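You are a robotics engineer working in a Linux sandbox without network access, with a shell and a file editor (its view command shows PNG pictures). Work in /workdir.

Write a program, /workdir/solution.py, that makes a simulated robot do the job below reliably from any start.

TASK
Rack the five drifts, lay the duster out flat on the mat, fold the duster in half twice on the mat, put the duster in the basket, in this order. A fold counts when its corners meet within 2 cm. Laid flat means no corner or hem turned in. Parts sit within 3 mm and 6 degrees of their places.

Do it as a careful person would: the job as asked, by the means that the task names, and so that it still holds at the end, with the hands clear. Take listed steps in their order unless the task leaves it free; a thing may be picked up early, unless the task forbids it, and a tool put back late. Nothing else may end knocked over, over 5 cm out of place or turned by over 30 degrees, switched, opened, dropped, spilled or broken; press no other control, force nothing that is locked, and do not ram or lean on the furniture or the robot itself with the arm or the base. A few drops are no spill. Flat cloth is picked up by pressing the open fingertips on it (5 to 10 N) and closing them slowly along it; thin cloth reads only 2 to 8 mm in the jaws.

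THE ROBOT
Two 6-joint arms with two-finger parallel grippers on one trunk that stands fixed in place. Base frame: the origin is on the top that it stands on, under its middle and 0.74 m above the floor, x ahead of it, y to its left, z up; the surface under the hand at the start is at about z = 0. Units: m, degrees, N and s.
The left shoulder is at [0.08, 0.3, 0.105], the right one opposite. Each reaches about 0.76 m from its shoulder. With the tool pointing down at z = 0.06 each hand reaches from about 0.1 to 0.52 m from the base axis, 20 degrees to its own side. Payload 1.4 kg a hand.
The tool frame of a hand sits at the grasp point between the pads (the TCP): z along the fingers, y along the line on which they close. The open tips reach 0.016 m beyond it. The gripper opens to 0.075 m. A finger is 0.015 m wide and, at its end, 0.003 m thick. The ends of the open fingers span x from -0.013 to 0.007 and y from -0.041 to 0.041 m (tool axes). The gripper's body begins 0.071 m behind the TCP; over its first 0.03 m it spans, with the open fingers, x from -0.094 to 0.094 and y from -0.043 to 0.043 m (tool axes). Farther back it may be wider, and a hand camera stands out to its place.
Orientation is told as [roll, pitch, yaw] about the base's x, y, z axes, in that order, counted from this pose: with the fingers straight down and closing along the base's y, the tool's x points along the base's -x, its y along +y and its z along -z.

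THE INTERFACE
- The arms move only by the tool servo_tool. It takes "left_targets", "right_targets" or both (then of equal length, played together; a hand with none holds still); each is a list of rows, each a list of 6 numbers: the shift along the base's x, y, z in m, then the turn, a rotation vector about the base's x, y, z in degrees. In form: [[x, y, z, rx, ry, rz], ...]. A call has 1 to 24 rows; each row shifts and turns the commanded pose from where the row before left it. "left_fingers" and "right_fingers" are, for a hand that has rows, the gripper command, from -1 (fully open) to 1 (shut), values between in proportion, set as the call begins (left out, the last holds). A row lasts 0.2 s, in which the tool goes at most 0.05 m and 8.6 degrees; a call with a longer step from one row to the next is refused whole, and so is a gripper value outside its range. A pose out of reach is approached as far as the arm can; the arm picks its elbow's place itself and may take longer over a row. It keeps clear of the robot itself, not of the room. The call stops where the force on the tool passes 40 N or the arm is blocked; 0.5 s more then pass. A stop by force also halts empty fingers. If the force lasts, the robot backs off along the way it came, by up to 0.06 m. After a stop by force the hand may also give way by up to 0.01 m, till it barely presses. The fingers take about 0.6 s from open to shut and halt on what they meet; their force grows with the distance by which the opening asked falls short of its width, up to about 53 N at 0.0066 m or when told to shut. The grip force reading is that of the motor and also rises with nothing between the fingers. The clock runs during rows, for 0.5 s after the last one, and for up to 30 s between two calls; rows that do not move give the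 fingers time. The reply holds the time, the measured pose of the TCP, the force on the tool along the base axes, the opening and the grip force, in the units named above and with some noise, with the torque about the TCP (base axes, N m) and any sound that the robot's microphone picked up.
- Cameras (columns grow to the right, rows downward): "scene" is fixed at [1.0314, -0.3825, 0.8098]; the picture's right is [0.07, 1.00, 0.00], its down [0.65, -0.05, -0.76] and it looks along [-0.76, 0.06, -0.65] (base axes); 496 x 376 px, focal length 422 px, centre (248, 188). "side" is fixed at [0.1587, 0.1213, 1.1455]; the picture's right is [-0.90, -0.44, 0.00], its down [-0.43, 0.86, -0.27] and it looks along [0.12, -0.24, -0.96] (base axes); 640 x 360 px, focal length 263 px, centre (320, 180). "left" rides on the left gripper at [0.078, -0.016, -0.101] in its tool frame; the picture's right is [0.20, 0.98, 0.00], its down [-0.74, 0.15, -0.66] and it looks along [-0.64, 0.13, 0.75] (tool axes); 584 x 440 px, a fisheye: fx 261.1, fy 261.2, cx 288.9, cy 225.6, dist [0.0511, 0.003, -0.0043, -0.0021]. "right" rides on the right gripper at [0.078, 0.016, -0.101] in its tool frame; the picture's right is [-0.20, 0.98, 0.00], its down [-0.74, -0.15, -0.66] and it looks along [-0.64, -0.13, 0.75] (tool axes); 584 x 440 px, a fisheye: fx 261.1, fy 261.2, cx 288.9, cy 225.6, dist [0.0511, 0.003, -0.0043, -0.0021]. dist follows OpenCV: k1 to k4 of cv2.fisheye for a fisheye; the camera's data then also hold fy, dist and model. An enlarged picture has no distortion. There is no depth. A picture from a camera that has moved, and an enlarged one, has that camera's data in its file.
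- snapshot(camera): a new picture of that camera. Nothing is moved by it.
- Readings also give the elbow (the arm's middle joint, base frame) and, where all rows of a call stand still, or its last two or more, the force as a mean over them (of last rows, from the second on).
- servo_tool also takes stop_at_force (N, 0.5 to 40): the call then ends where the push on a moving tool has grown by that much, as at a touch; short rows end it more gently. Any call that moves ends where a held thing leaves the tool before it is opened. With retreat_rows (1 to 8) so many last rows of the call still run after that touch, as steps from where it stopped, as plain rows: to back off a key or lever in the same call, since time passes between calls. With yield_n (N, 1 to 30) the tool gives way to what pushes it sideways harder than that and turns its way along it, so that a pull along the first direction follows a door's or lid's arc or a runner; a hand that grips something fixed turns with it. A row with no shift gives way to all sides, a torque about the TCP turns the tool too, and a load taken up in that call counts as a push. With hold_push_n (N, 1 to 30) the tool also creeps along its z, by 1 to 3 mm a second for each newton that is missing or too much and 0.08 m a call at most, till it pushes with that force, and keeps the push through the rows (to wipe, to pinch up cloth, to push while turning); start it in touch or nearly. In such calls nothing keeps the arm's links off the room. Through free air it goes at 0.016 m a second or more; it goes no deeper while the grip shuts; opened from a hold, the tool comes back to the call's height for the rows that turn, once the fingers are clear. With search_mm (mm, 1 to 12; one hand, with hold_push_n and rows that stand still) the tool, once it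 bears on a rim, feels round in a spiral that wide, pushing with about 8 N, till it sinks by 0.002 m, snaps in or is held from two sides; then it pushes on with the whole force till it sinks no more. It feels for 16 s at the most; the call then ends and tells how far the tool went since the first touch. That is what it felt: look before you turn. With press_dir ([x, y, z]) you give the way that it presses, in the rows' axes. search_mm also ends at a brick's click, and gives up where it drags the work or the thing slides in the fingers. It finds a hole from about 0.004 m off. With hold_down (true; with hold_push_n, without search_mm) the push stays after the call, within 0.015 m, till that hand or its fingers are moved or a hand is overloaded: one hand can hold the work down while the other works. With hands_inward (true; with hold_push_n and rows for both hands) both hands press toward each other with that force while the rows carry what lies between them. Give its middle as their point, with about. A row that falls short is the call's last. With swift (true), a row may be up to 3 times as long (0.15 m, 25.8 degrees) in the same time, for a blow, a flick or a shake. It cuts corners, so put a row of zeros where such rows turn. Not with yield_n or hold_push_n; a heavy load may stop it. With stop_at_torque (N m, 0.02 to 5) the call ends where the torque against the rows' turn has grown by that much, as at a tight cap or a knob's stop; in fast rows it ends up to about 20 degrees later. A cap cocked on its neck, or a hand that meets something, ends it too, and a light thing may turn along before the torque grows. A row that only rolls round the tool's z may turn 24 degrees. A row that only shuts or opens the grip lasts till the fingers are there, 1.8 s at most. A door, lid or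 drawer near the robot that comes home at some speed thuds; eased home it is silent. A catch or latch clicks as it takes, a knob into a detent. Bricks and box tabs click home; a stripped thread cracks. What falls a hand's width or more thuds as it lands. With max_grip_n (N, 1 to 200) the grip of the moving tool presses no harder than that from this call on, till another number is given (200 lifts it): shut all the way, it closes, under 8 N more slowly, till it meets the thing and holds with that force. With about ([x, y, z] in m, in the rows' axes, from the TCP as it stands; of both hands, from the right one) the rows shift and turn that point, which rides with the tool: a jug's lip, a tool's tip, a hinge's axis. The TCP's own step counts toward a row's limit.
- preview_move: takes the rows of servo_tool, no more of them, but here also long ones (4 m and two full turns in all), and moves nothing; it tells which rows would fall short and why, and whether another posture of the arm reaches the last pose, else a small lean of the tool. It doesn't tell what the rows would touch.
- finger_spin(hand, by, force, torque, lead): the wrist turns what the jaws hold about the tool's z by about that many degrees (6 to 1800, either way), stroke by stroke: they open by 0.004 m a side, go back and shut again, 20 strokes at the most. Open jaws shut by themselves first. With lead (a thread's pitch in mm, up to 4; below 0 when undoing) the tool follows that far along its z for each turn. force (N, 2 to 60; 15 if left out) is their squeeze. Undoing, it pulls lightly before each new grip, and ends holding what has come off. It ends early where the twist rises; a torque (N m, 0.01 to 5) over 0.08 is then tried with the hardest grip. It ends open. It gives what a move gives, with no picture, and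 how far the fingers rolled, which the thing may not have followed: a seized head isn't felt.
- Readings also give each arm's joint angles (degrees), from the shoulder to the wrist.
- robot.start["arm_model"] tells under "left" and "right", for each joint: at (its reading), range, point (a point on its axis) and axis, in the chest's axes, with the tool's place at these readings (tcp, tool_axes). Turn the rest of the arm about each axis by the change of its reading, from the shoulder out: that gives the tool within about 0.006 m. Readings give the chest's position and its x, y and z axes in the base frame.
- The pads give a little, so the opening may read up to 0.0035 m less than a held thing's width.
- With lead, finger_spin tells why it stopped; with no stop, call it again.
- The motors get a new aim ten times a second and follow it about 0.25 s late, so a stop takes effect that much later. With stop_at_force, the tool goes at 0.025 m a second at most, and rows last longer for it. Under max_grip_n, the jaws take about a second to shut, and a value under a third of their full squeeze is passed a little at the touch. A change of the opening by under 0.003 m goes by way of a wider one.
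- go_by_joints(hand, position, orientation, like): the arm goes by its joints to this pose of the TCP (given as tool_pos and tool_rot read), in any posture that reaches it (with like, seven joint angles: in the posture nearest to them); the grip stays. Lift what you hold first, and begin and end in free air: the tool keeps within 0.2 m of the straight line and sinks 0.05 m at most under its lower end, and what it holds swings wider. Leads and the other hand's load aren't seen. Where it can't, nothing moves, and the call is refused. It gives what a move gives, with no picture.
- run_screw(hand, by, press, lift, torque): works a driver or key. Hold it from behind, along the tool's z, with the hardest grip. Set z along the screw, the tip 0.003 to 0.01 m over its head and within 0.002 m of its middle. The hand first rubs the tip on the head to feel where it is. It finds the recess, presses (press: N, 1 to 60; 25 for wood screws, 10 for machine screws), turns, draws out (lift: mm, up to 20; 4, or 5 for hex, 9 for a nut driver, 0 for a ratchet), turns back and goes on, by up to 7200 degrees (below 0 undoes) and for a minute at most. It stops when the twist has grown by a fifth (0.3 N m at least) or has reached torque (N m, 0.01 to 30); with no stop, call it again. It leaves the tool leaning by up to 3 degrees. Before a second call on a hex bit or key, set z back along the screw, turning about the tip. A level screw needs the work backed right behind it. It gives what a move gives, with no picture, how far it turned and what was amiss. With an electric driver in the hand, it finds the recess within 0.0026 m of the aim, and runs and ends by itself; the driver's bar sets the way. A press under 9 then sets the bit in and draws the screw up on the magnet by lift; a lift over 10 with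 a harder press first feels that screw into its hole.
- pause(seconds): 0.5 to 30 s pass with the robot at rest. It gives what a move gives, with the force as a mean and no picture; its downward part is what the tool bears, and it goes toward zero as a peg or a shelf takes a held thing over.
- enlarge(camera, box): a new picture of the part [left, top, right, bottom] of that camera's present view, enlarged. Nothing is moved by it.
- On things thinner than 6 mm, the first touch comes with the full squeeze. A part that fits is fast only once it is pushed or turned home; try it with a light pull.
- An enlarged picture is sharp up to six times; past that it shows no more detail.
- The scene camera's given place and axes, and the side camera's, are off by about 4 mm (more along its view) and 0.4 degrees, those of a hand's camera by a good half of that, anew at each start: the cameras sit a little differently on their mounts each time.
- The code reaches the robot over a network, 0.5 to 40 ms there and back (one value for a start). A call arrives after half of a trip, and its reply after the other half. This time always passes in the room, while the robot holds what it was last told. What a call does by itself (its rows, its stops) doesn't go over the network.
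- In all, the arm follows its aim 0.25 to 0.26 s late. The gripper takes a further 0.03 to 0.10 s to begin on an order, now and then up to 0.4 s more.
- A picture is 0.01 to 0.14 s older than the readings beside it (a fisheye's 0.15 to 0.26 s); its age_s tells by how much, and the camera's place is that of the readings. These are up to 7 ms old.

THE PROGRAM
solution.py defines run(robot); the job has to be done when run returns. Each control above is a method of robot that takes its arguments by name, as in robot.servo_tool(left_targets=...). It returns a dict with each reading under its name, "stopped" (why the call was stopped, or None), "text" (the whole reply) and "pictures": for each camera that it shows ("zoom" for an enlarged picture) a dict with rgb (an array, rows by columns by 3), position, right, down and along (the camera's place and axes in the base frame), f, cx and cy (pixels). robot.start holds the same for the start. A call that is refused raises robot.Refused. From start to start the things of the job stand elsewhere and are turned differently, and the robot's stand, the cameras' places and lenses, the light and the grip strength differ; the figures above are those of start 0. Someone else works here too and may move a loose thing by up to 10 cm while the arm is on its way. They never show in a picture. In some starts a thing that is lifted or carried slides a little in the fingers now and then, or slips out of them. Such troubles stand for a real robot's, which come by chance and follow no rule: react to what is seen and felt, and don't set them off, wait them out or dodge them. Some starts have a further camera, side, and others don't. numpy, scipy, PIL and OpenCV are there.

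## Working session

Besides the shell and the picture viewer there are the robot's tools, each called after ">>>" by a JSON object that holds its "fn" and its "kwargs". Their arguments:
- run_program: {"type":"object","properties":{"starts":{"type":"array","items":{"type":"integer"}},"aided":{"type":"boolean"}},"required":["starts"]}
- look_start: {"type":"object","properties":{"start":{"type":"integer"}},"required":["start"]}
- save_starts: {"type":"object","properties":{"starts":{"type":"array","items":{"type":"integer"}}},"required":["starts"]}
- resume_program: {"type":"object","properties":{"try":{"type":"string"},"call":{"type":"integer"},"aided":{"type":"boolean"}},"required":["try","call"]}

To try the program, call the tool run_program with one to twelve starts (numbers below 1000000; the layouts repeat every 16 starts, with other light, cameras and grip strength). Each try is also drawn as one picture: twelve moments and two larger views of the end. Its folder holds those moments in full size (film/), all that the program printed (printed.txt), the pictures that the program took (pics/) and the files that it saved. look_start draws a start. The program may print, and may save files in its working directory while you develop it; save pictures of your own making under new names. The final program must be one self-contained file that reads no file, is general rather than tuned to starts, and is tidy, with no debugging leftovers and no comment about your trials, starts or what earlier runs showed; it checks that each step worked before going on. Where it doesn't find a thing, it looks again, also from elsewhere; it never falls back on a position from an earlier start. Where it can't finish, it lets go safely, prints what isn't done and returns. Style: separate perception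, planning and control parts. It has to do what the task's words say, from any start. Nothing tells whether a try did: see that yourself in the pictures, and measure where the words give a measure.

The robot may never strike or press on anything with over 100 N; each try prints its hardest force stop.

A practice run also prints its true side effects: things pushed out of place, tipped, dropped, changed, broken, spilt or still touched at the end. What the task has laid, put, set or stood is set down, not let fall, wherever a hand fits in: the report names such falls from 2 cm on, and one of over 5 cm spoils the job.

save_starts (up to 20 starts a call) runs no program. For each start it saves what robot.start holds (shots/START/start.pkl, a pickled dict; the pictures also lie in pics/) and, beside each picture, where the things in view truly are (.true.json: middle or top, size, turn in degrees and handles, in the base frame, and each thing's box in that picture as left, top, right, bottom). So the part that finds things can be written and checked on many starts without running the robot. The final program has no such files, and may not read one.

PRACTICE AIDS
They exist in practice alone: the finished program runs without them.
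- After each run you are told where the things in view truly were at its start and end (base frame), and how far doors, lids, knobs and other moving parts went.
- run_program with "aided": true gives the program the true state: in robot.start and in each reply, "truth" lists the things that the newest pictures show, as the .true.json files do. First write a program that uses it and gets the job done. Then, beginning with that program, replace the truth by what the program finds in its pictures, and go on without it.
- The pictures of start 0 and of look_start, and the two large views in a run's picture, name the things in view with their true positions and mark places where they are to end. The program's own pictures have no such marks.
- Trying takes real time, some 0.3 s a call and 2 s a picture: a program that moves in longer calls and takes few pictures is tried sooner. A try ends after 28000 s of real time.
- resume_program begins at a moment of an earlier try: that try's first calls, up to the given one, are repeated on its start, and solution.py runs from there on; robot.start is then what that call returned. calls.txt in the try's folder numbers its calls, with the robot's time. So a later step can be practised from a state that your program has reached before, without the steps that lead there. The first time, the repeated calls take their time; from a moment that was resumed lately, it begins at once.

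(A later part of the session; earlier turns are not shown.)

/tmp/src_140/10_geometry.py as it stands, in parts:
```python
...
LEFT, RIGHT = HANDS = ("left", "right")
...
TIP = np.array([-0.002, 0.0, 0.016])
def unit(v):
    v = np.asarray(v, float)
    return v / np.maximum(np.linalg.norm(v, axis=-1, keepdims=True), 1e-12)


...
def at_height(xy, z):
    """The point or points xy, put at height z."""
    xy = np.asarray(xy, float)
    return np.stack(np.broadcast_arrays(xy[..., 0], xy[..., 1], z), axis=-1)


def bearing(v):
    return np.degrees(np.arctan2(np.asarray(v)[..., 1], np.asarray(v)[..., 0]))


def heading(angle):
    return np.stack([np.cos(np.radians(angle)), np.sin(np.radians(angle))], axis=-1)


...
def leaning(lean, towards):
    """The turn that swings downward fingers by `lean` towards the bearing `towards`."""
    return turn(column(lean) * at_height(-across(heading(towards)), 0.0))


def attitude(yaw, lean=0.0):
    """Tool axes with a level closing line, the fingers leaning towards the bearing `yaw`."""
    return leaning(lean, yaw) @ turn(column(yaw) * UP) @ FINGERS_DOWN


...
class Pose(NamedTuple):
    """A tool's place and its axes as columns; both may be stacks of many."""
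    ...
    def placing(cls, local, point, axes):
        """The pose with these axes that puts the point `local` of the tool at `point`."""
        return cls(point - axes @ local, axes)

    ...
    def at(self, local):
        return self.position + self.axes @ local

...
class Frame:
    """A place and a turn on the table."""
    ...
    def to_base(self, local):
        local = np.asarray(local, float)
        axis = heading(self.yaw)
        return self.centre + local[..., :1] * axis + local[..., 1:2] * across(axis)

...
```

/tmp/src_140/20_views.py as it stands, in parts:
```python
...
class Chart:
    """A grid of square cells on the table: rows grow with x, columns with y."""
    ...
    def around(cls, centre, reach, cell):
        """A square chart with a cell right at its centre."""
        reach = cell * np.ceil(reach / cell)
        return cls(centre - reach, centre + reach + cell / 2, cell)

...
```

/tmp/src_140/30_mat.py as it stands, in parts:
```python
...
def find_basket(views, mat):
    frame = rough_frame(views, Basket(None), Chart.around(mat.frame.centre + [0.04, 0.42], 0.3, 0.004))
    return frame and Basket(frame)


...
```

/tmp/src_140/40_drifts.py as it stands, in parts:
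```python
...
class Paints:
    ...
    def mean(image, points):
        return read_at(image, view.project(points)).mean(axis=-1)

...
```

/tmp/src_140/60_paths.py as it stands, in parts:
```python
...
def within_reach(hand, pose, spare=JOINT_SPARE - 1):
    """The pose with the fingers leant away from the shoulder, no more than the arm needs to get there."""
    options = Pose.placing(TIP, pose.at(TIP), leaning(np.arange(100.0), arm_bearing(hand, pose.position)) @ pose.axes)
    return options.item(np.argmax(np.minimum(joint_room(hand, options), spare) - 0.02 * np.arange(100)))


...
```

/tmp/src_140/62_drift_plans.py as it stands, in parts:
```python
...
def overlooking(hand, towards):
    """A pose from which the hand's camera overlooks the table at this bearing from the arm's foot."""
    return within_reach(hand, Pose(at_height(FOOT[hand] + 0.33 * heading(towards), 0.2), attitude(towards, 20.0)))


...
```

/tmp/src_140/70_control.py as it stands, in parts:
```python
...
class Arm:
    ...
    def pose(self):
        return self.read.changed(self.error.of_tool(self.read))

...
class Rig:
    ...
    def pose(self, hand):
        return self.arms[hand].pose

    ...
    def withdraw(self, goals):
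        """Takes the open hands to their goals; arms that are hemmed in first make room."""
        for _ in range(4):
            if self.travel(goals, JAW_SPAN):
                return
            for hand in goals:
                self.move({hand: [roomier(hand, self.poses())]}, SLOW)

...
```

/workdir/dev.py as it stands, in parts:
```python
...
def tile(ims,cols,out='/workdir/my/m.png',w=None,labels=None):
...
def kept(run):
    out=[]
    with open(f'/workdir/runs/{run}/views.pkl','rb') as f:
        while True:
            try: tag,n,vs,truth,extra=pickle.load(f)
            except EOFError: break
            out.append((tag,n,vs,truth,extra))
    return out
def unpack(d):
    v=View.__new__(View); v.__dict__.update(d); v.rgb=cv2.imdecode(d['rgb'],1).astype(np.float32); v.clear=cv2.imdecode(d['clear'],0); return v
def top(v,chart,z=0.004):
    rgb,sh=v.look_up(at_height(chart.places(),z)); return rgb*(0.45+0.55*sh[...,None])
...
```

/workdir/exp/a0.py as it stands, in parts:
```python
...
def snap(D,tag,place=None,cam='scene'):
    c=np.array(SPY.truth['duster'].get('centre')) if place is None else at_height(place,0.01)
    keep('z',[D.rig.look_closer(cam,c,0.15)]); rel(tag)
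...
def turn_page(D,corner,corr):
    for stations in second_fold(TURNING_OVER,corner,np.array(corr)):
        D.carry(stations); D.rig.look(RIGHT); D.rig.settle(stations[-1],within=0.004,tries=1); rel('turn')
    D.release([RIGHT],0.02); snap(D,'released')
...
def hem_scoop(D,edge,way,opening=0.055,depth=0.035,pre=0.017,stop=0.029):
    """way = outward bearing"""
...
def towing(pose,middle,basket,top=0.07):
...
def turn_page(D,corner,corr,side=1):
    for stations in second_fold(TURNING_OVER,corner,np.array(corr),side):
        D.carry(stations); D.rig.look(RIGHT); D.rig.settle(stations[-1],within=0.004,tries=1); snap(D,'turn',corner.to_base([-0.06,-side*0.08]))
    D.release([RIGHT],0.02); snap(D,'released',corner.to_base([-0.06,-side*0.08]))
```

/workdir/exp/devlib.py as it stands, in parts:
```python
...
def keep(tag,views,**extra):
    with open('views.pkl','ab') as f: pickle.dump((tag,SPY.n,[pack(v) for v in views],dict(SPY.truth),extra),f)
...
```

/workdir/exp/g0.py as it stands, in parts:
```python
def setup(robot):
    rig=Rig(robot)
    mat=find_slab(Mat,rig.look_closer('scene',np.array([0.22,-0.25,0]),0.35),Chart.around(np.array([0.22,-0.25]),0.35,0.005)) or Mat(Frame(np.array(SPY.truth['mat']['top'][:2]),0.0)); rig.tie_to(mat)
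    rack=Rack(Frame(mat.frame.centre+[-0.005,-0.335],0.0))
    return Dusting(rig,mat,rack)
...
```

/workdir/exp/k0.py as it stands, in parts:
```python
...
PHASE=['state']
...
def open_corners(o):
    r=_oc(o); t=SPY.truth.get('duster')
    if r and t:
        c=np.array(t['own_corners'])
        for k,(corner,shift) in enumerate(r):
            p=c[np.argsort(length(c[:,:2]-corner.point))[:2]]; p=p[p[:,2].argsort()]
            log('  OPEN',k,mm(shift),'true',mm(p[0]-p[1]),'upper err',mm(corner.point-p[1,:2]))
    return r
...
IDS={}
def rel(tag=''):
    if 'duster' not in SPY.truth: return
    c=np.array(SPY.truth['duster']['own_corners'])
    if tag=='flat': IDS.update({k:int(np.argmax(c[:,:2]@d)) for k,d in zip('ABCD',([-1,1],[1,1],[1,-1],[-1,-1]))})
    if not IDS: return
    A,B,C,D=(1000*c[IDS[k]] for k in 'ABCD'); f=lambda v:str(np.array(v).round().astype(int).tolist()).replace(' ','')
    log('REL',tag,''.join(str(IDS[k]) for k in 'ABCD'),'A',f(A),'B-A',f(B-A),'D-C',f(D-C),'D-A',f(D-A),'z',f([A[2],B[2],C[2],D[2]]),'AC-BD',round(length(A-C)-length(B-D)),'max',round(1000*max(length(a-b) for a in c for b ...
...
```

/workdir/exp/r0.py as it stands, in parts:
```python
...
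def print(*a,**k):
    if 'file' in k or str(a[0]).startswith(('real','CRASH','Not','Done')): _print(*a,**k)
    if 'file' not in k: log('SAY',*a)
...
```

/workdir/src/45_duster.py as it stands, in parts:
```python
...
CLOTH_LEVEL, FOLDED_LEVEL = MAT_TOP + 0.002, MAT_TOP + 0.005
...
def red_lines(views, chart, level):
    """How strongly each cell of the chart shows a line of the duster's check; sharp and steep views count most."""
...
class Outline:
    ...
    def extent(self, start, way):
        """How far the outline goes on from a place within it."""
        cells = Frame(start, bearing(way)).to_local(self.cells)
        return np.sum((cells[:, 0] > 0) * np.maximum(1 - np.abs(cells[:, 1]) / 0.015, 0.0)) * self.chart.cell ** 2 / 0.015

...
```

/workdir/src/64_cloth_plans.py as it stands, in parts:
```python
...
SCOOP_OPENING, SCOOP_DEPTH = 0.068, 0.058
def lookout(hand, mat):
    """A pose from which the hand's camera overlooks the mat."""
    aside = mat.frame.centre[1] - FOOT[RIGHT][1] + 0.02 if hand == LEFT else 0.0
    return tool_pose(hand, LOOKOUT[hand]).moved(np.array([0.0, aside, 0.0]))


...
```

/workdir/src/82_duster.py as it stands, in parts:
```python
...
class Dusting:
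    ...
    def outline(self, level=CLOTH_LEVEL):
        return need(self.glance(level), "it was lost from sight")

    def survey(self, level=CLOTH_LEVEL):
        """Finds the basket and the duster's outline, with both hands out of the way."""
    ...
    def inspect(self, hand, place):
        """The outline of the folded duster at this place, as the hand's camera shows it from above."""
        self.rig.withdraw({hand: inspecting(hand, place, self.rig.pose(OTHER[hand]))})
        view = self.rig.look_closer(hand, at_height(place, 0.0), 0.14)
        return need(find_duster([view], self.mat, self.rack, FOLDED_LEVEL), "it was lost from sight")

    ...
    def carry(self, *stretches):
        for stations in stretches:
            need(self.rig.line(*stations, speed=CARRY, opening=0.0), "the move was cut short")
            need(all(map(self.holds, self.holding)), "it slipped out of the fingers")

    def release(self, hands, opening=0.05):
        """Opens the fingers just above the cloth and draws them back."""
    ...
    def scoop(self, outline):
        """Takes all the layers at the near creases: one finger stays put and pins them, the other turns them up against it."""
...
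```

```bash
cd /workdir && cat src/60_paths.py src/20_views.py; grep -n "def \|^class \|^[A-Z_]* *=" src/10_geometry.py src/30_mat.py; cat sub.py; cat /tmp/ov.py
```

```text
# ======================================================================================
# Planning: paths
# ======================================================================================

JOINT_SPARE = 7.0
BODY_SPARE, ARM_SPARE, AXIS_SPARE = 0.032, 0.038, 0.07
SWING_POSES = 12


def hardship(hand, poses):
    """Zero for poses that the arm takes with room to spare; grows with what is missing."""
    return (np.maximum(JOINT_SPARE - joint_room(hand, poses), 0.0)
            + 400 * np.maximum(BODY_SPARE - gap_to_body(hand, poses), 0.0)
            + 200 * np.maximum(AXIS_SPARE - length(poses.at(WRIST_IN_TOOL)[..., :2] - FOOT[hand]), 0.0))


def crowding(poses):
    """Zero where the two arms, at these poses, have room between them; grows with what is missing."""
    return 400 * np.maximum(ARM_SPARE - gap_between_arms(poses), 0.0)


def shifted(poses, shift):
    return {hand: pose.moved(shift) for hand, pose in poses.items()}


def holding_pose(hand, tip, axes):
    """The pose that puts the fingertips at `tip`, as near to the given axes as the arm can take it."""
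    lean, towards, twist = box_points(range(0, 90, 6), range(0, 360, 30), range(-90, 91, 15)).T
    options = Pose.placing(TIP, tip, leaning(lean, towards + arm_bearing(hand, tip)) @ turn(column(twist) * UP) @ axes)
    return options.item(np.argmin(30 * hardship(hand, options) + lean + 1.2 * np.abs(twist)))


def within_reach(hand, pose, spare=JOINT_SPARE - 1):
    """The pose with the fingers leant away from the shoulder, no more than the arm needs to get there."""
    options = Pose.placing(TIP, pose.at(TIP), leaning(np.arange(100.0), arm_bearing(hand, pose.position)) @ pose.axes)
    return options.item(np.argmax(np.minimum(joint_room(hand, options), spare) - 0.02 * np.arange(100)))


def roomier(hand, poses):
    """A pose, a short turn of the joints away and no lower, in which the arm has more room."""
    angles = joint_angles(hand, poses[hand]) + np.random.default_rng(0).uniform(-12, 12, (300, 6))
    options = tool_pose(hand, np.clip(angles, JOINT_LOW + JOINT_SPARE, JOINT_HIGH - JOINT_SPARE))
    room = np.minimum(gap_to_body(hand, options), gap_between_arms({**poses, hand: options}))
    return options.item(np.argmax(room + 3 * np.minimum(options.at(TIP)[:, 2] - poses[hand].at(TIP)[2] - 0.01, 0.0)))


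def stooping(hand, pose, angle):
    """The pose with the whole arm turned down about its shoulder."""
    return tool_pose(hand, joint_angles(hand, pose) + angle * np.eye(6)[1])


def straight(hand, *poses, count=8):
    """Poses along the straight lines from the first pose through the others."""
    return [within_reach(hand, start.changed(share * start.step_to(end)))
            for start, end in zip(poses, poses[1:]) for share in np.arange(1, count + 1) / count]


def steered(paths, resting):
    """The paths with the tools turned about their fingertips, smoothly and no more than is needed for room.

    A hand without a path stays at its pose in `resting`.
    """
    stacks = {hand: Pose.stacked(path) for hand, path in paths.items()}
    count = len(next(iter(paths.values())))

    def turned(x):
        return {hand: Pose.placing(TIP, stack.at(TIP), turn(turns) @ stack.axes)
                for (hand, stack), turns in zip(stacks.items(), x.reshape(count, -1, 3).swapaxes(0, 1))}

    def misfit(x):
        poses, turns = {**resting, **turned(x)}, x.reshape(count, -1)
        lacks = np.stack([crowding(poses), *(hardship(hand, poses[hand]) for hand in paths)], axis=1)
        return np.hstack([15 * lacks, 0.5 * turns, 2 * np.diff(turns, axis=0, prepend=0)]).ravel()

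    x = np.zeros(3 * count * len(paths))
    if misfit(x).max() > 10:
        links = np.kron(np.eye(count) + np.eye(count, k=-1), np.ones((1 + 7 * len(paths), 3 * len(paths))))
        x = least_squares(misfit, x, jac_sparsity=links, x_scale=20.0, ftol=1e-3, max_nfev=25).x
    return {hand: [stack.item(i) for i in range(count)] for hand, stack in turned(x).items()}


def swing(hand, start, end, other):
    """Poses along a curve of the joints from start to end that keeps clear of the body and the other arm.

    `other` is the pose of the other hand. The fingertips stay as high as at the lower end.
    """
    first, last = joint_angles(hand, start), joint_angles(hand, end)
    floor = min(start.at(TIP)[2], end.at(TIP)[2]) - 0.005
    share = column(np.linspace(0, 1, SWING_POSES + 1)[1:-1])
    bows = np.random.default_rng(0).normal(size=(200, 1, 6)) * np.linspace(0, 50, 200)[:, None, None]
    for tried in (bows[:1], bows):
        courses = first + share * (last - first) + 4 * share * (1 - share) * tried
        poses = tool_pose(hand, np.clip(courses, JOINT_LOW + JOINT_SPARE, JOINT_HIGH - JOINT_SPARE))
        room = np.min([gap_to_body(hand, poses) - BODY_SPARE, poses.at(TIP)[..., 2] - floor,
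                       gap_between_arms({hand: poses, OTHER[hand]: other}) - ARM_SPARE], axis=0)
        missing = np.maximum(-room, 0.0).sum(axis=1)
        if missing[0] < 0.005:
            break
    best = np.argmin(3000 * missing + length(tried[:, 0]))
    return [poses.item((best, i)) for i in range(len(share))] + [end]


def swings(starts, goals):
    """Moves, each a path for one hand or both, that take the hands from `starts` to `goals` without meeting."""
    plans = []
    for order in itertools.permutations(goals):
        poses, paths, room = dict(starts), {}, ARM_SPARE
        for hand in order:
            paths[hand] = swing(hand, starts[hand], goals[hand], poses[OTHER[hand]])
            room = min(room, gap_between_arms({**poses, hand: Pose.stacked(paths[hand])}).min())
            poses[hand] = goals[hand]
        if len(paths) == 1 or gap_between_arms({hand: Pose.stacked(paths[hand]) for hand in HANDS}).min() > ARM_SPARE:
            return [paths]
        plans.append((room, [{hand: paths[hand]} for hand in order]))
    return max(plans, key=lambda plan: plan[0])[1]


def timed(courses, speed):
    """For each hand's course of joint angles, the angles after each row of a move that starts and ends gently."""
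    def resampled(course, shares):
        return np.stack([np.interp(shares, np.linspace(0, 1, len(course)), joint) for joint in course.T], axis=1)

    shares = np.linspace(0, 1, 200)
    times = []
    for hand, course in courses.items():
        angles = resampled(course, shares)
        steps = tool_pose(hand, angles[:-1]).step_to(tool_pose(hand, angles[1:]))
        times += [length(steps[:, :3]) / speed, length(steps[:, 3:]) / 40.0, np.abs(np.diff(angles, axis=0)).max(axis=1) / 60.0]
    clock = np.append(0.0, np.cumsum(np.max(times, axis=0) + 1e-6))
    for count in itertools.count(2):
        pace = np.minimum(np.minimum(np.arange(1, count + 1) / 2, np.arange(count, 0, -1) ** 1.5 / 8), 1.0)
        if 0.2 * pace.sum() >= clock[-1]:
            moments = np.interp(np.cumsum(pace) / pace.sum() * clock[-1], clock, shares)
            return {hand: resampled(course, moments) for hand, course in courses.items()}

# ======================================================================================
# Perception: pictures
# ======================================================================================


def box_points(xs, ys, zs):
    return np.array(list(itertools.product(xs, ys, zs)), float)


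TRUNK_PARTS = [box_points((-0.05, 0.05), (-0.05, 0.05), (0.0, 0.06)), box_points((-0.02, 0.02), (-0.02, 0.02), (0.0, 1.0))]


def hand_parts(opening):
    """Corner points of the gripper's convex parts, in tool axes."""
    finger = np.vstack([box_points((-0.008, 0.004), (0.0, 0.003), (0.017,)),
                        box_points((-0.085, 0.012), (0.0, 0.025), (-0.064,))]) + [0, opening / 2, 0]
    return [finger, finger * [1, -1, 1],
            box_points((-0.094, 0.002), (-0.066, 0.066), (-0.066, -0.1)),
            box_points((-0.078, -0.01), (-0.034, 0.034), (-0.1, -0.2))]


def camera_parts(hand):
    """Corner points of a hand's camera and of its stalk, in tool axes."""
    box = box_points((0.07, 0.108), (-0.004, 0.04), (-0.132, -0.094))
    stalk = np.vstack([box_points((-0.01,), (-0.01, 0.01), (-0.16, -0.145)), box_points((0.09,), (0.005, 0.025), (-0.14, -0.125))])
    return [corners * [1, MIRROR[hand], 1] for corners in (box, stalk)]


def points_within(corners, count=5):
    """Points on all the lines between the corners of a convex body."""
    first, second = np.triu_indices(len(corners), 1)
    return np.unique(np.linspace(corners[first], corners[second], count).reshape(-1, 3).round(4), axis=0)


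@dataclass
class Chart:
    """A grid of square cells on the table: rows grow with x, columns with y."""
    low: np.ndarray
    high: np.ndarray
    cell: float

    @classmethod
    def around(cls, centre, reach, cell):
        """A square chart with a cell right at its centre."""
        reach = cell * np.ceil(reach / cell)
        return cls(centre - reach, centre + reach + cell / 2, cell)

    def places(self):
        xs, ys = (np.arange(self.low[i], self.high[i], self.cell) for i in (0, 1))
        return np.stack(np.meshgrid(xs, ys, indexing="ij"), axis=-1)

    def place(self, pixels):
        return self.low + np.asarray(pixels, float)[..., ::-1] * self.cell

    def pixel(self, places):
        return ((np.asarray(places)[..., :2] - self.low) / self.cell)[..., ::-1]


def read_at(image, pixels):
    """The values of an image at pixels [..., (column, row)]; zero outside it."""
    shape = pixels.shape[:-1]
    grid = np.ascontiguousarray(pixels, np.float32).reshape(shape[0] if shape else 1, -1, 2)
    return cv2.remap(image.astype(np.float32), grid, None, cv2.INTER_LINEAR).reshape(shape + image.shape[2:])


def mean_over(image, window):
    """At each cell, the mean of the image over the window put there."""
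    return cv2.filter2D(image.astype(np.float32), -1, window / window.sum(), borderType=cv2.BORDER_CONSTANT)


class View:
    """A picture with its camera's geometry."""

    def __init__(self, picture):
        self.rgb = np.asarray(picture["rgb"], np.float32)
        self.position = np.array(picture["position"], float)
        axes = np.stack([picture["right"], picture["down"], picture["along"]], axis=1)
        self.axes = Rotation.from_matrix(axes).as_matrix()
        self.focal = np.array([picture["f"], picture.get("fy", picture["f"])])
        self.centre = np.array([picture["cx"], picture["cy"]]) - 0.5
        self.fisheye = picture.get("model") == "fisheye"
        self.clear = np.ones(self.rgb.shape[:2], np.uint8)
        self.off_axis = np.linspace(0.0, 1.5, 1501)
        if self.fisheye:
            self.radii = self.off_axis * np.polyval([*picture["dist"][::-1], 1.0], self.off_axis ** 2)
            rows, columns = np.indices(self.clear.shape)
            self.clear[np.hypot(columns - self.centre[0], rows - self.centre[1]) > 1.1 * self.focal[0]] = 0
        else:
            self.radii = np.tan(self.off_axis)

    def project(self, points):
        local = (np.asarray(points) - self.position) @ self.axes
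        radius = np.interp(np.arctan2(length(local[..., :2]), local[..., 2]), self.off_axis, self.radii)
        return self.centre + self.focal * unit(local[..., :2]) * np.asarray(radius)[..., None]

    def rays(self, pixels):
        flat = (np.asarray(pixels, float) - self.centre) / self.focal
        angle = np.asarray(np.interp(length(flat), self.radii, self.off_axis))[..., None]
        return np.concatenate([unit(flat) * np.sin(angle), np.cos(angle)], axis=-1) @ self.axes.T

    def on_level(self, pixels, z):
        """Where the rays through these pixels meet the level z."""
        return meet_level(self.position, self.rays(pixels), z)

    def look_up(self, points):
        """The colours at these points, and whether the picture shows them."""
        pixels = self.project(points)
        return read_at(self.rgb, pixels), read_at(self.clear, pixels) > 0.99

    def hide(self, parts, margin=4):
        """Marks what these convex bodies, each given by its corner points, cover in the picture."""
        for points in map(points_within, parts):
            points = points[unit(points - self.position) @ self.axes[:, 2] > 0.1]
            if len(points) > 2:
                hull = cv2.convexHull(self.project(points).round().astype(np.int32))
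                cv2.fillConvexPoly(self.clear, hull, 0)
                cv2.polylines(self.clear, [hull], True, 0, 2 * margin)

    def camera_after(self, step, pivot):
        """The camera's place and axes after a step that turns about `pivot`."""
        rotation = turn(step[3:])
        return pivot + step[:3] + rotation @ (self.position - pivot), rotation @ self.axes


def meet_level(origin, rays, z):
    return origin[:2] + rays[..., :2] * ((z - origin[2]) / np.minimum(rays[..., 2:], -1e-3))


def greenness(rgb):
    return (rgb[..., 1] - rgb[..., 0]) / (rgb[..., 1] + rgb[..., 0] + 8.0)


def yellowness(rgb):
    return (rgb[..., 0] - rgb[..., 2]) / (rgb[..., 0] + rgb[..., 2] + 8.0)


def arm_parts(hand, pose, opening, with_camera=True):
    """Corner points of convex bodies that cover an arm with its hand, in the base frame."""
    angles = joint_angles(hand, pose)
    joints = [at_height(FOOT[hand], 0.035)] + arm_shape(hand, angles)[0]
    cube = ARM_RADIUS * box_points((-1, 1), (-1, 1), (-1, 1)) @ turn(MIRROR[hand] * angles[0] * UP).T
    carried = hand_parts(opening) + (camera_parts(hand) if with_camera else [])
    return ([pose.position + corners @ pose.axes.T for corners in carried]
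            + [np.vstack([a + cube, b + cube]) for a, b in zip(joints, joints[1:])])


def peak_offsets(scores, offsets):
    """For each row of scores, the offset of its peak (between samples) and the peak's height."""
    best = np.clip(scores.argmax(axis=1), 1, scores.shape[1] - 2)
    before, top, after = (scores[np.arange(len(scores)), best + i] for i in (-1, 0, 1))
    between = np.clip(0.5 * (after - before) / np.maximum(2 * top - before - after, 1e-9), -1, 1)
    return offsets[best] + between * (offsets[1] - offsets[0]), top

src/10_geometry.py:24:OTHER = {LEFT: RIGHT, RIGHT: LEFT}
src/10_geometry.py:25:UP = np.array([0.0, 0.0, 1.0])
src/10_geometry.py:26:FINGERS_DOWN = np.diag([-1.0, 1.0, -1.0])
src/10_geometry.py:28:FOOT = {LEFT: np.array([0.06, 0.3]), RIGHT: np.array([0.06, -0.3])}
src/10_geometry.py:29:MIRROR = {LEFT: -1.0, RIGHT: 1.0}
src/10_geometry.py:32:FOREARM_CRANK = np.radians(13.77)
src/10_geometry.py:33:WRIST_IN_TOOL = np.array([-0.044, 0.0, -0.1663])
src/10_geometry.py:34:JOINT_LOW = np.array([-148.0, -88.0, 33.0, -88.0, 2.0, -118.0])
src/10_geometry.py:35:JOINT_HIGH = np.array([173.0, 118.0, 175.0, 88.0, 178.0, 118.0])
src/10_geometry.py:36:JAW_SPAN = 0.075
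src/10_geometry.py:37:TIP = np.array([-0.002, 0.0, 0.016])
src/10_geometry.py:40:def unit(v):
src/10_geometry.py:45:def length(v):
src/10_geometry.py:49:def dot(a, b):
src/10_geometry.py:53:def column(values):
src/10_geometry.py:57:def at_height(xy, z):
src/10_geometry.py:63:def bearing(v):
src/10_geometry.py:67:def heading(angle):
src/10_geometry.py:71:def across(v):
src/10_geometry.py:76:def wrap(angle, period=360.0):
src/10_geometry.py:80:def turn(rotvec):
src/10_geometry.py:86:def turn_between(start, end):
src/10_geometry.py:90:def leaning(lean, towards):
src/10_geometry.py:95:def attitude(yaw, lean=0.0):
src/10_geometry.py:100:def arm_bearing(hand, point):
src/10_geometry.py:104:class Pose(NamedTuple):
src/10_geometry.py:110:    def placing(cls, local, point, axes):
src/10_geometry.py:115:    def stacked(cls, poses):
src/10_geometry.py:118:    def item(self, index):
src/10_geometry.py:121:    def at(self, local):
src/10_geometry.py:124:    def to_local(self, points):
src/10_geometry.py:127:    def moved(self, shift):
src/10_geometry.py:130:    def changed(self, step):
src/10_geometry.py:134:    def step_to(self, other):
src/10_geometry.py:139:class Frame:
src/10_geometry.py:144:    def to_base(self, local):
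src/10_geometry.py:149:    def to_local(self, points):
src/10_geometry.py:153:    def corners(self, size):
src/10_geometry.py:158:def joint_angles(hand, pose):
src/10_geometry.py:177:def arm_shape(hand, angles):
src/10_geometry.py:192:def tool_pose(hand, angles):
src/10_geometry.py:196:def jacobian(hand, angles):
src/10_geometry.py:201:def joint_room(hand, pose):
src/10_geometry.py:207:HAND_BALLS = np.array([[0.09, 0.0, -0.116, 0.042], [0.03, 0.0, -0.145, 0.02], [-0.044, 0.0, -0.14, 0.04],
src/10_geometry.py:211:TRUNK_BALLS = np.array([[0.0, 0.0, 0.02, 0.055], *([0.0, 0.0, z, 0.035] for z in np.arange(0.08, 0.6, 0.05))])
src/10_geometry.py:214:def balls_of(hand, pose):
src/10_geometry.py:225:def gap_between(balls, others):
src/10_geometry.py:230:def gap_to_body(hand, pose):
src/10_geometry.py:236:def gap_between_arms(poses):
src/30_mat.py:7:MAT_TOP = 0.003
src/30_mat.py:8:DRIFT_WIDTHS = np.array([0.016, 0.019, 0.022, 0.026, 0.03])
src/30_mat.py:9:FINE_SEARCH = 0.004
src/30_mat.py:10:TABLE_COLOUR = np.array([96.0, 138.0, 108.0])
src/30_mat.py:13:def is_table(rgb):
src/30_mat.py:17:def is_grey(rgb):
src/30_mat.py:21:def is_wood(rgb):
src/30_mat.py:25:def is_white(rgb):
src/30_mat.py:29:class Slab:
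src/30_mat.py:33:    def __init__(self, frame):
src/30_mat.py:36:    def beyond(self, points):
src/30_mat.py:40:    def edge_marks(self, view, search):
src/30_mat.py:54:    def fit_to(self, view, search):
src/30_mat.py:67:class Mat(Slab):
src/30_mat.py:72:    def table_rim(self):
src/30_mat.py:77:class Basket(Slab):
src/30_mat.py:82:class Rack(Slab):
src/30_mat.py:90:    def __init__(self, frame):
src/30_mat.py:94:    def socket(self, index):
src/30_mat.py:97:    def edge_marks(self, view, search):
src/30_mat.py:103:    def bore_marks(self, view):
src/30_mat.py:117:def rectangle_rim(frame, size, count=24):
src/30_mat.py:125:def edge_gaps(origin, rays, points, normals):
src/30_mat.py:130:def rough_frame(views, slab, chart):
src/30_mat.py:146:def find_slab(kind, view, chart):
src/30_mat.py:156:def find_basket(views, mat):
src/30_mat.py:161:def tie(view, slab, pivot, guess, spread):
src/30_mat.py:182:        def misfit(x):
src/30_mat.py:193:class ArmError:
src/30_mat.py:202:    def __init__(self, hand):
src/30_mat.py:207:    def effects(self, read):
src/30_mat.py:216:    def of_tool(self, read):
src/30_mat.py:220:    def forget_play(self, travel):
src/30_mat.py:226:    def loosen(self):
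src/30_mat.py:230:    def learn(self, view, read, slab):
def sub(f,a,b):
    s=open(f).read(); assert s.count(a)==1,(f,s.count(a),a); open(f,'w').write(s.replace(a,b))
def cut(f,a,b,new=''):
    """replace from marker a up to (not including) marker b; b=None -> end of file"""
    s=open(f).read(); i=s.index(a); j=len(s) if b is None else s.index(b,i); open(f,'w').write(s[:i]+new+s[j:])
from dev import *
I=[];L=[]
for run in sum((runs(k) for k in sys.argv[1:]),[]):
    for tag,n,vs,tr,ex in kept(run):
        if not tag.startswith('over'): continue
        v=unpack(vs[0]); o=find_duster([v],Mat(Frame(**ex['mat'])),rack_of(ex),FOLDED_LEVEL)
        c=np.array(tr['duster']['own_corners']); ch=Chart.around(o.middle,0.115,0.0008)
        I.append(top(v,ch,FOLDED_LEVEL)); L.append(f'{run[9:]} #{n} {round(1000*max(length(a-b) for a in c for b in c))}')
tile(I,6,labels=L)
```

```bash
cd /workdir
cat > exp/a5.py <<'E'
VAR=dict()
def scooping(outline):
    yaw=outline.yaw()-90; within=Frame(outline.middle,yaw).to_base([0.0,VAR.get('along',0.0)])
    spot = within - (outline.extent(within, -heading(yaw)) - SCOOP_DEPTH + SCOOP_OPENING / 2) * heading(yaw)
    return within_reach(RIGHT, Pose.placing(TIP, at_height(spot, CLOTH_LEVEL), leaning(4.5, yaw) @ attitude(yaw + 90)))
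def main(robot):
    D=setup(robot); rig=D.rig; PHASE[0]='x'; IDS.update(zip('ABCD',map(int,VAR.get('ids','2103')))); globals().update(VAR.get('g',{}))
    if VAR.get('turn',1):
        D.holding={RIGHT}; D.release([RIGHT]); o=D.survey(); rel('half')
        (upper,shift),(left,_)=open_corners(o); corner=Frame(upper.point+shift/2,bearing(-upper.inward)+45)
        yaw=o.yaw(); p=Frame(left.point,yaw).to_base([-0.08,-0.031]); edge=p-o.extent(p,-heading(yaw))*heading(yaw)
        hem_scoop(D,edge,yaw+180,**dict(dict(opening=0.042,depth=0.03,stop=0.022),**VAR.get('k',{})))
        turn_page(D,corner,VAR.get('corr',[-0.012,0.008]),-1)
    if VAR.get('scoop',1):
        o=D.survey(FOLDED_LEVEL); rel('quarter'); D.scoop(o); snap(D,'scooped')
    D.holding={RIGHT}
    rig.withdraw({LEFT: overlooking(LEFT, 45)}); basket=find_basket(list(map(rig.look,(*rig.fixed,LEFT))),D.mat)
    P=rig.pose(RIGHT); st=towing(P,P.at(TIP)[:2]-0.07*unit(P.axes[:2,1]),basket,VAR.get('top',0.065))
    for part in (st[:5],st[5:8],st[8:10],st[10:]): D.carry(part); snap(D,'tow',rig.pose(RIGHT).at(TIP)[:2]-[0,0.05])
    D.release([RIGHT],0.025); rig.withdraw({RIGHT:lookout(RIGHT,D.mat)})
    o=D.inspect(LEFT,basket.frame.centre); keep('z',o.views); snap(D,'end')
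E
./var a5 "" a0
cat > /tmp/par.py <<'E'
from dev import *
import os
out=[]
for run in sorted(r.split('/')[-1] for r in glob.glob('/workdir/runs/*_start*'))[::-1]:
    if not os.path.exists(f'runs/{run}/views.pkl'): continue
    try: K=kept(run)
    except Exception as e: continue
    got=0
    for tag,n,vs,tr,ex in K:
        t=tr.get('duster')
        if tag=='state' and t and t['lies_open']>=0.99 and 'rack' in ex and got<2:
            out.append((run,n,vs,t,ex)); got+=1
pickle.dump(out,open('/tmp/flats.pkl','wb')); print(len(out),len({o[0][4:] for o in out}))
E
(python3 - < /tmp/par.py > /tmp/par.out 2>&1 &)
```

```text
(no output)
```

>>> {"fn": "resume_program", "kwargs": {"try": "139_start146", "call": 416, "aided": true}}

```text
start 146: the program ran to its end; ended at 688 s after 85 calls; force stops 0; side effects: none; picture: runs/148_start146/film.png
truly, at the start (base frame, m): red bearing drift middle [0.355, -0.641, 0.025], turned 169.0 degrees; purple bearing drift middle [0.279, -0.804, 0.025], turned -100.0 degrees; blue bearing drift middle [0.417, -0.64, 0.025], turned -56.0 degrees; green bearing drift middle [0.401, -0.736, 0.025], turned -115.0 degrees; orange bearing drift middle [0.352, -0.593, 0.025], turned -52.0 degrees; duster middle [0.257, -0.333, 0.027], its own corners [[0.227, -0.379, 0.005], [0.162, -0.323, 0.005], [0.284, -0.336, 0.065], [0.33, -0.383, 0.004]], 20% lying open; mat top [0.22, -0.3, 0.003], turned 90.0 degrees; cloth basket top [0.294, 0.088, 0.004], turned 102.0 degrees; basket middle [0.294, 0.088, 0.02], turned 102.0 degrees; clipboard middle [-0.105, -0.72, 0.009], turned 176.0 degrees
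truly, at the end (base frame, m): red bearing drift middle [0.227, -0.683, 0.033], turned 154.0 degrees; purple bearing drift middle [0.227, -0.635, 0.033], turned -95.0 degrees; blue bearing drift middle [0.227, -0.587, 0.033], turned -77.0 degrees; green bearing drift middle [0.175, -0.663, 0.033], turned -138.0 degrees; orange bearing drift middle [0.175, -0.607, 0.033], turned -52.0 degrees; duster middle [0.283, 0.118, 0.013], its own corners [[0.347, 0.058, 0.01], [0.324, 0.048, 0.006], [0.375, 0.04, 0.007], [0.348, 0.058, 0.005]], 25% lying open; mat top [0.22, -0.3, 0.003], turned 90.0 degrees; cloth basket top [0.294, 0.088, 0.004], turned 102.0 degrees; basket middle [0.294, 0.088, 0.02], turned 102.0 degrees
real 139 cpu 7
```

```bash
cd /workdir && ./rl 5 330; cat /tmp/par.out
```

```text
08:02:24
#12] half 2103 A [394,-110,4] B-A [4,-9,4] D-C [3,9,-13] D-A [2,-315,0] z [4,8,17,4] max 324
#18]   press {'right': ([247.4, -152.6, 6.3], 9.3, -4.4)}
#19]   press {'right': ([249.4, -153.1, 5.6], 11.0, -2.8)}
#24] pin 1.8 w 22.2 2103 A [394,-110,4] B-A [2,-8,3] D-C [3,8,-13] D-A [2,-314,0] z [4,7,17,4] max 322
#25]   press {'right': ([259.2, -153.2, 4.7], 8.8, -4.0)}
#29] pin 3.8 w 2.1 2103 A [399,-109,4] B-A [-6,-6,4] D-C [7,3,-15] D-A [-11,-312,0] z [4,8,19,4] max 316
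#33] turn 2103 A [413,-420,27] B-A [-26,10,-5] D-C [6,1,-15] D-A [-28,-1,-23] z [27,22,19,4] max 36
#37] turn 2103 A [404,-422,9] B-A [-16,11,2] D-C [3,1,-9] D-A [-19,0,-5] z [9,11,13,4] max 22
#40] turn 2103 A [389,-449,7] B-A [-34,29,1] D-C [3,1,-4] D-A [-4,27,-3] z [7,8,8,4] max 45
#43] released 2103 A [390,-449,8] B-A [-34,29,0] D-C [3,1,-4] D-A [-5,27,-4] z [8,8,8,4] max 45
#50] quarter 2103 A [390,-449,8] B-A [-34,29,0] D-C [3,1,-4] D-A [-5,27,-4] z [8,8,8,4] max 45
#56]   press {'right': ([322.2, -316.6, 6.5], 10.4, -4.6)}
#57]   press {'right': ([322.0, -320.4, 5.7], 11.0, -3.5)}
#62]   press {'right': ([319.1, -339.8, 6.6], 8.8, -4.9)}
#65] SCOOPED 0.0036
#66] scooped 2103 A [392,-450,4] B-A [-38,26,3] D-C [3,2,-5] D-A [-7,29,0] z [4,7,9,4] max 46
#72] tow 2103 A [380,-273,4] B-A [-40,25,3] D-C [4,2,-6] D-A [-9,30,0] z [4,7,10,4] max 47
#74] tow 2103 A [382,-101,4] B-A [-51,8,2] D-C [4,2,-3] D-A [-24,12,0] z [4,6,7,4] max 52
#76] tow 2103 A [385,-5,5] B-A [-54,4,2] D-C [0,0,-2] D-A [-32,17,0] z [5,7,7,5] max 54
#78] tow 2103 A [373,42,14] B-A [-49,6,-9] D-C [1,0,-7] D-A [-25,15,-9] z [14,5,12,5] max 50
#85] end 2103 A [375,40,7] B-A [-51,8,-1] D-C [1,0,-5] D-A [-27,18,-2] z [7,6,10,5] max 52
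#85] SAY real 139 cpu 7
84 37
```

View /workdir/my/m.png

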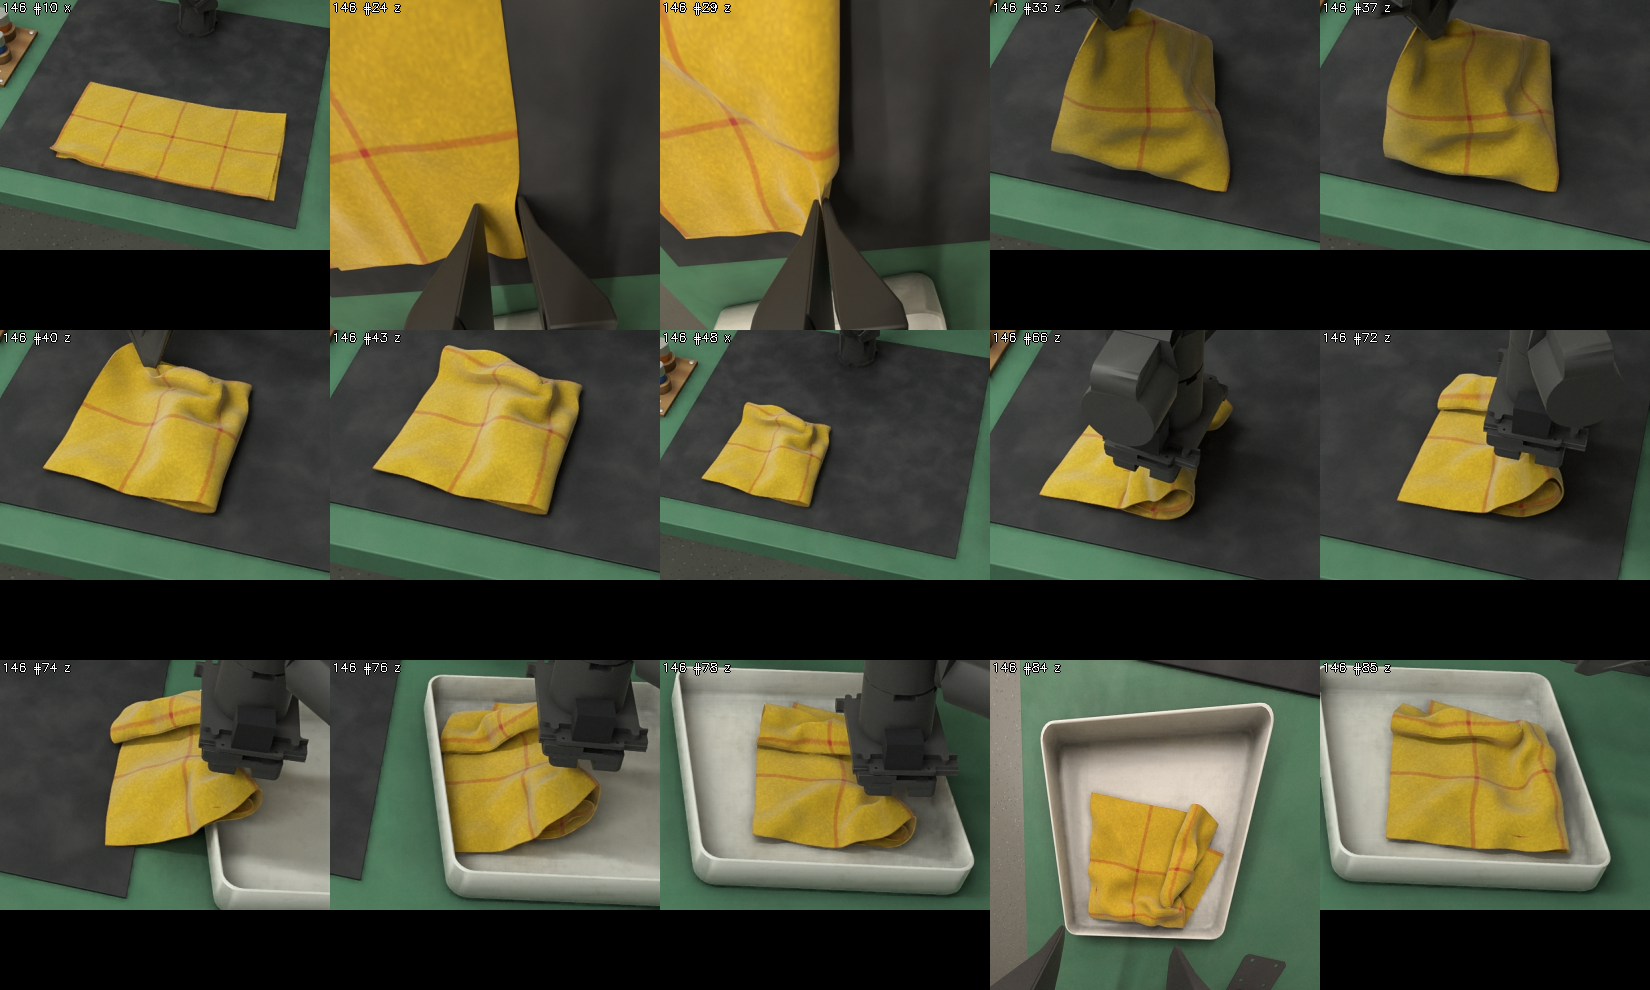

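```bash
cd /workdir && grep -E "REL" runs/147_start146/log.txt | cut -c1-150
```

```text
[594s #12] REL half 2103 A [394,-110,4] B-A [4,-9,4] D-C [3,9,-13] D-A [2,-315,0] z [4,8,17,4] AC-BD 18 max 324
[611s #24] REL pin -0.6 w 20.1 2103 A [394,-110,4] B-A [1,-8,4] D-C [4,8,-14] D-A [2,-314,0] z [4,8,18,4] AC-BD 16 max 322
[621s #29] REL pin 5.3 w 2.1 2103 A [398,-108,4] B-A [2,-8,4] D-C [6,6,-15] D-A [-10,-314,0] z [4,8,19,4] AC-BD 14 max 321
[628s #33] REL turn 2103 A [447,-419,28] B-A [-10,-7,0] D-C [6,7,-15] D-A [-60,-2,-24] z [28,28,19,4] AC-BD 12 max 67
[630s #37] REL turn 2103 A [423,-424,4] B-A [-12,-7,0] D-C [6,7,-15] D-A [-36,3,0] z [4,4,19,4] AC-BD 19 max 45
[634s #41] REL turn 2103 A [404,-433,14] B-A [-15,-7,-10] D-C [5,6,0] D-A [-17,10,-10] z [14,4,4,4] AC-BD 7 max 24
[638s #44] REL released 2103 A [404,-433,14] B-A [-15,-7,-10] D-C [5,6,0] D-A [-17,10,-10] z [14,4,4,4] AC-BD 7 max 24
[645s #48] REL end 2103 A [404,-433,14] B-A [-15,-7,-10] D-C [5,6,0] D-A [-17,10,-10] z [14,4,4,4] AC-BD 7 max 24
```

```bash
cd /workdir && cat > /tmp/par2.py <<'E'
from dev import *
F=pickle.load(open('/tmp/flats.pkl','rb')); I=[];L=[]; seen=set()
for run,n,vs,t,ex in F:
    if run[4:] in seen: continue
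    seen.add(run[4:])
    views=[unpack(v) for v in vs]; c=np.array(t['own_corners'])
    ids=[int(np.argmax(c[:,:2]@d)) for d in ([-1,1],[1,1],[1,-1],[-1,-1])]
    ch=Chart.around(c[:,:2].mean(0),0.175,0.001)
    if len(I)<12: I.append(top(views[-1],ch)); L.append(f'{run} {ids}'); I.append(red_lines(views,ch,CLOTH_LEVEL)*4000+60); L.append('')
tile(I,4,labels=L)
E
python3 - < /tmp/par2.py
```

```text
(no output)
```

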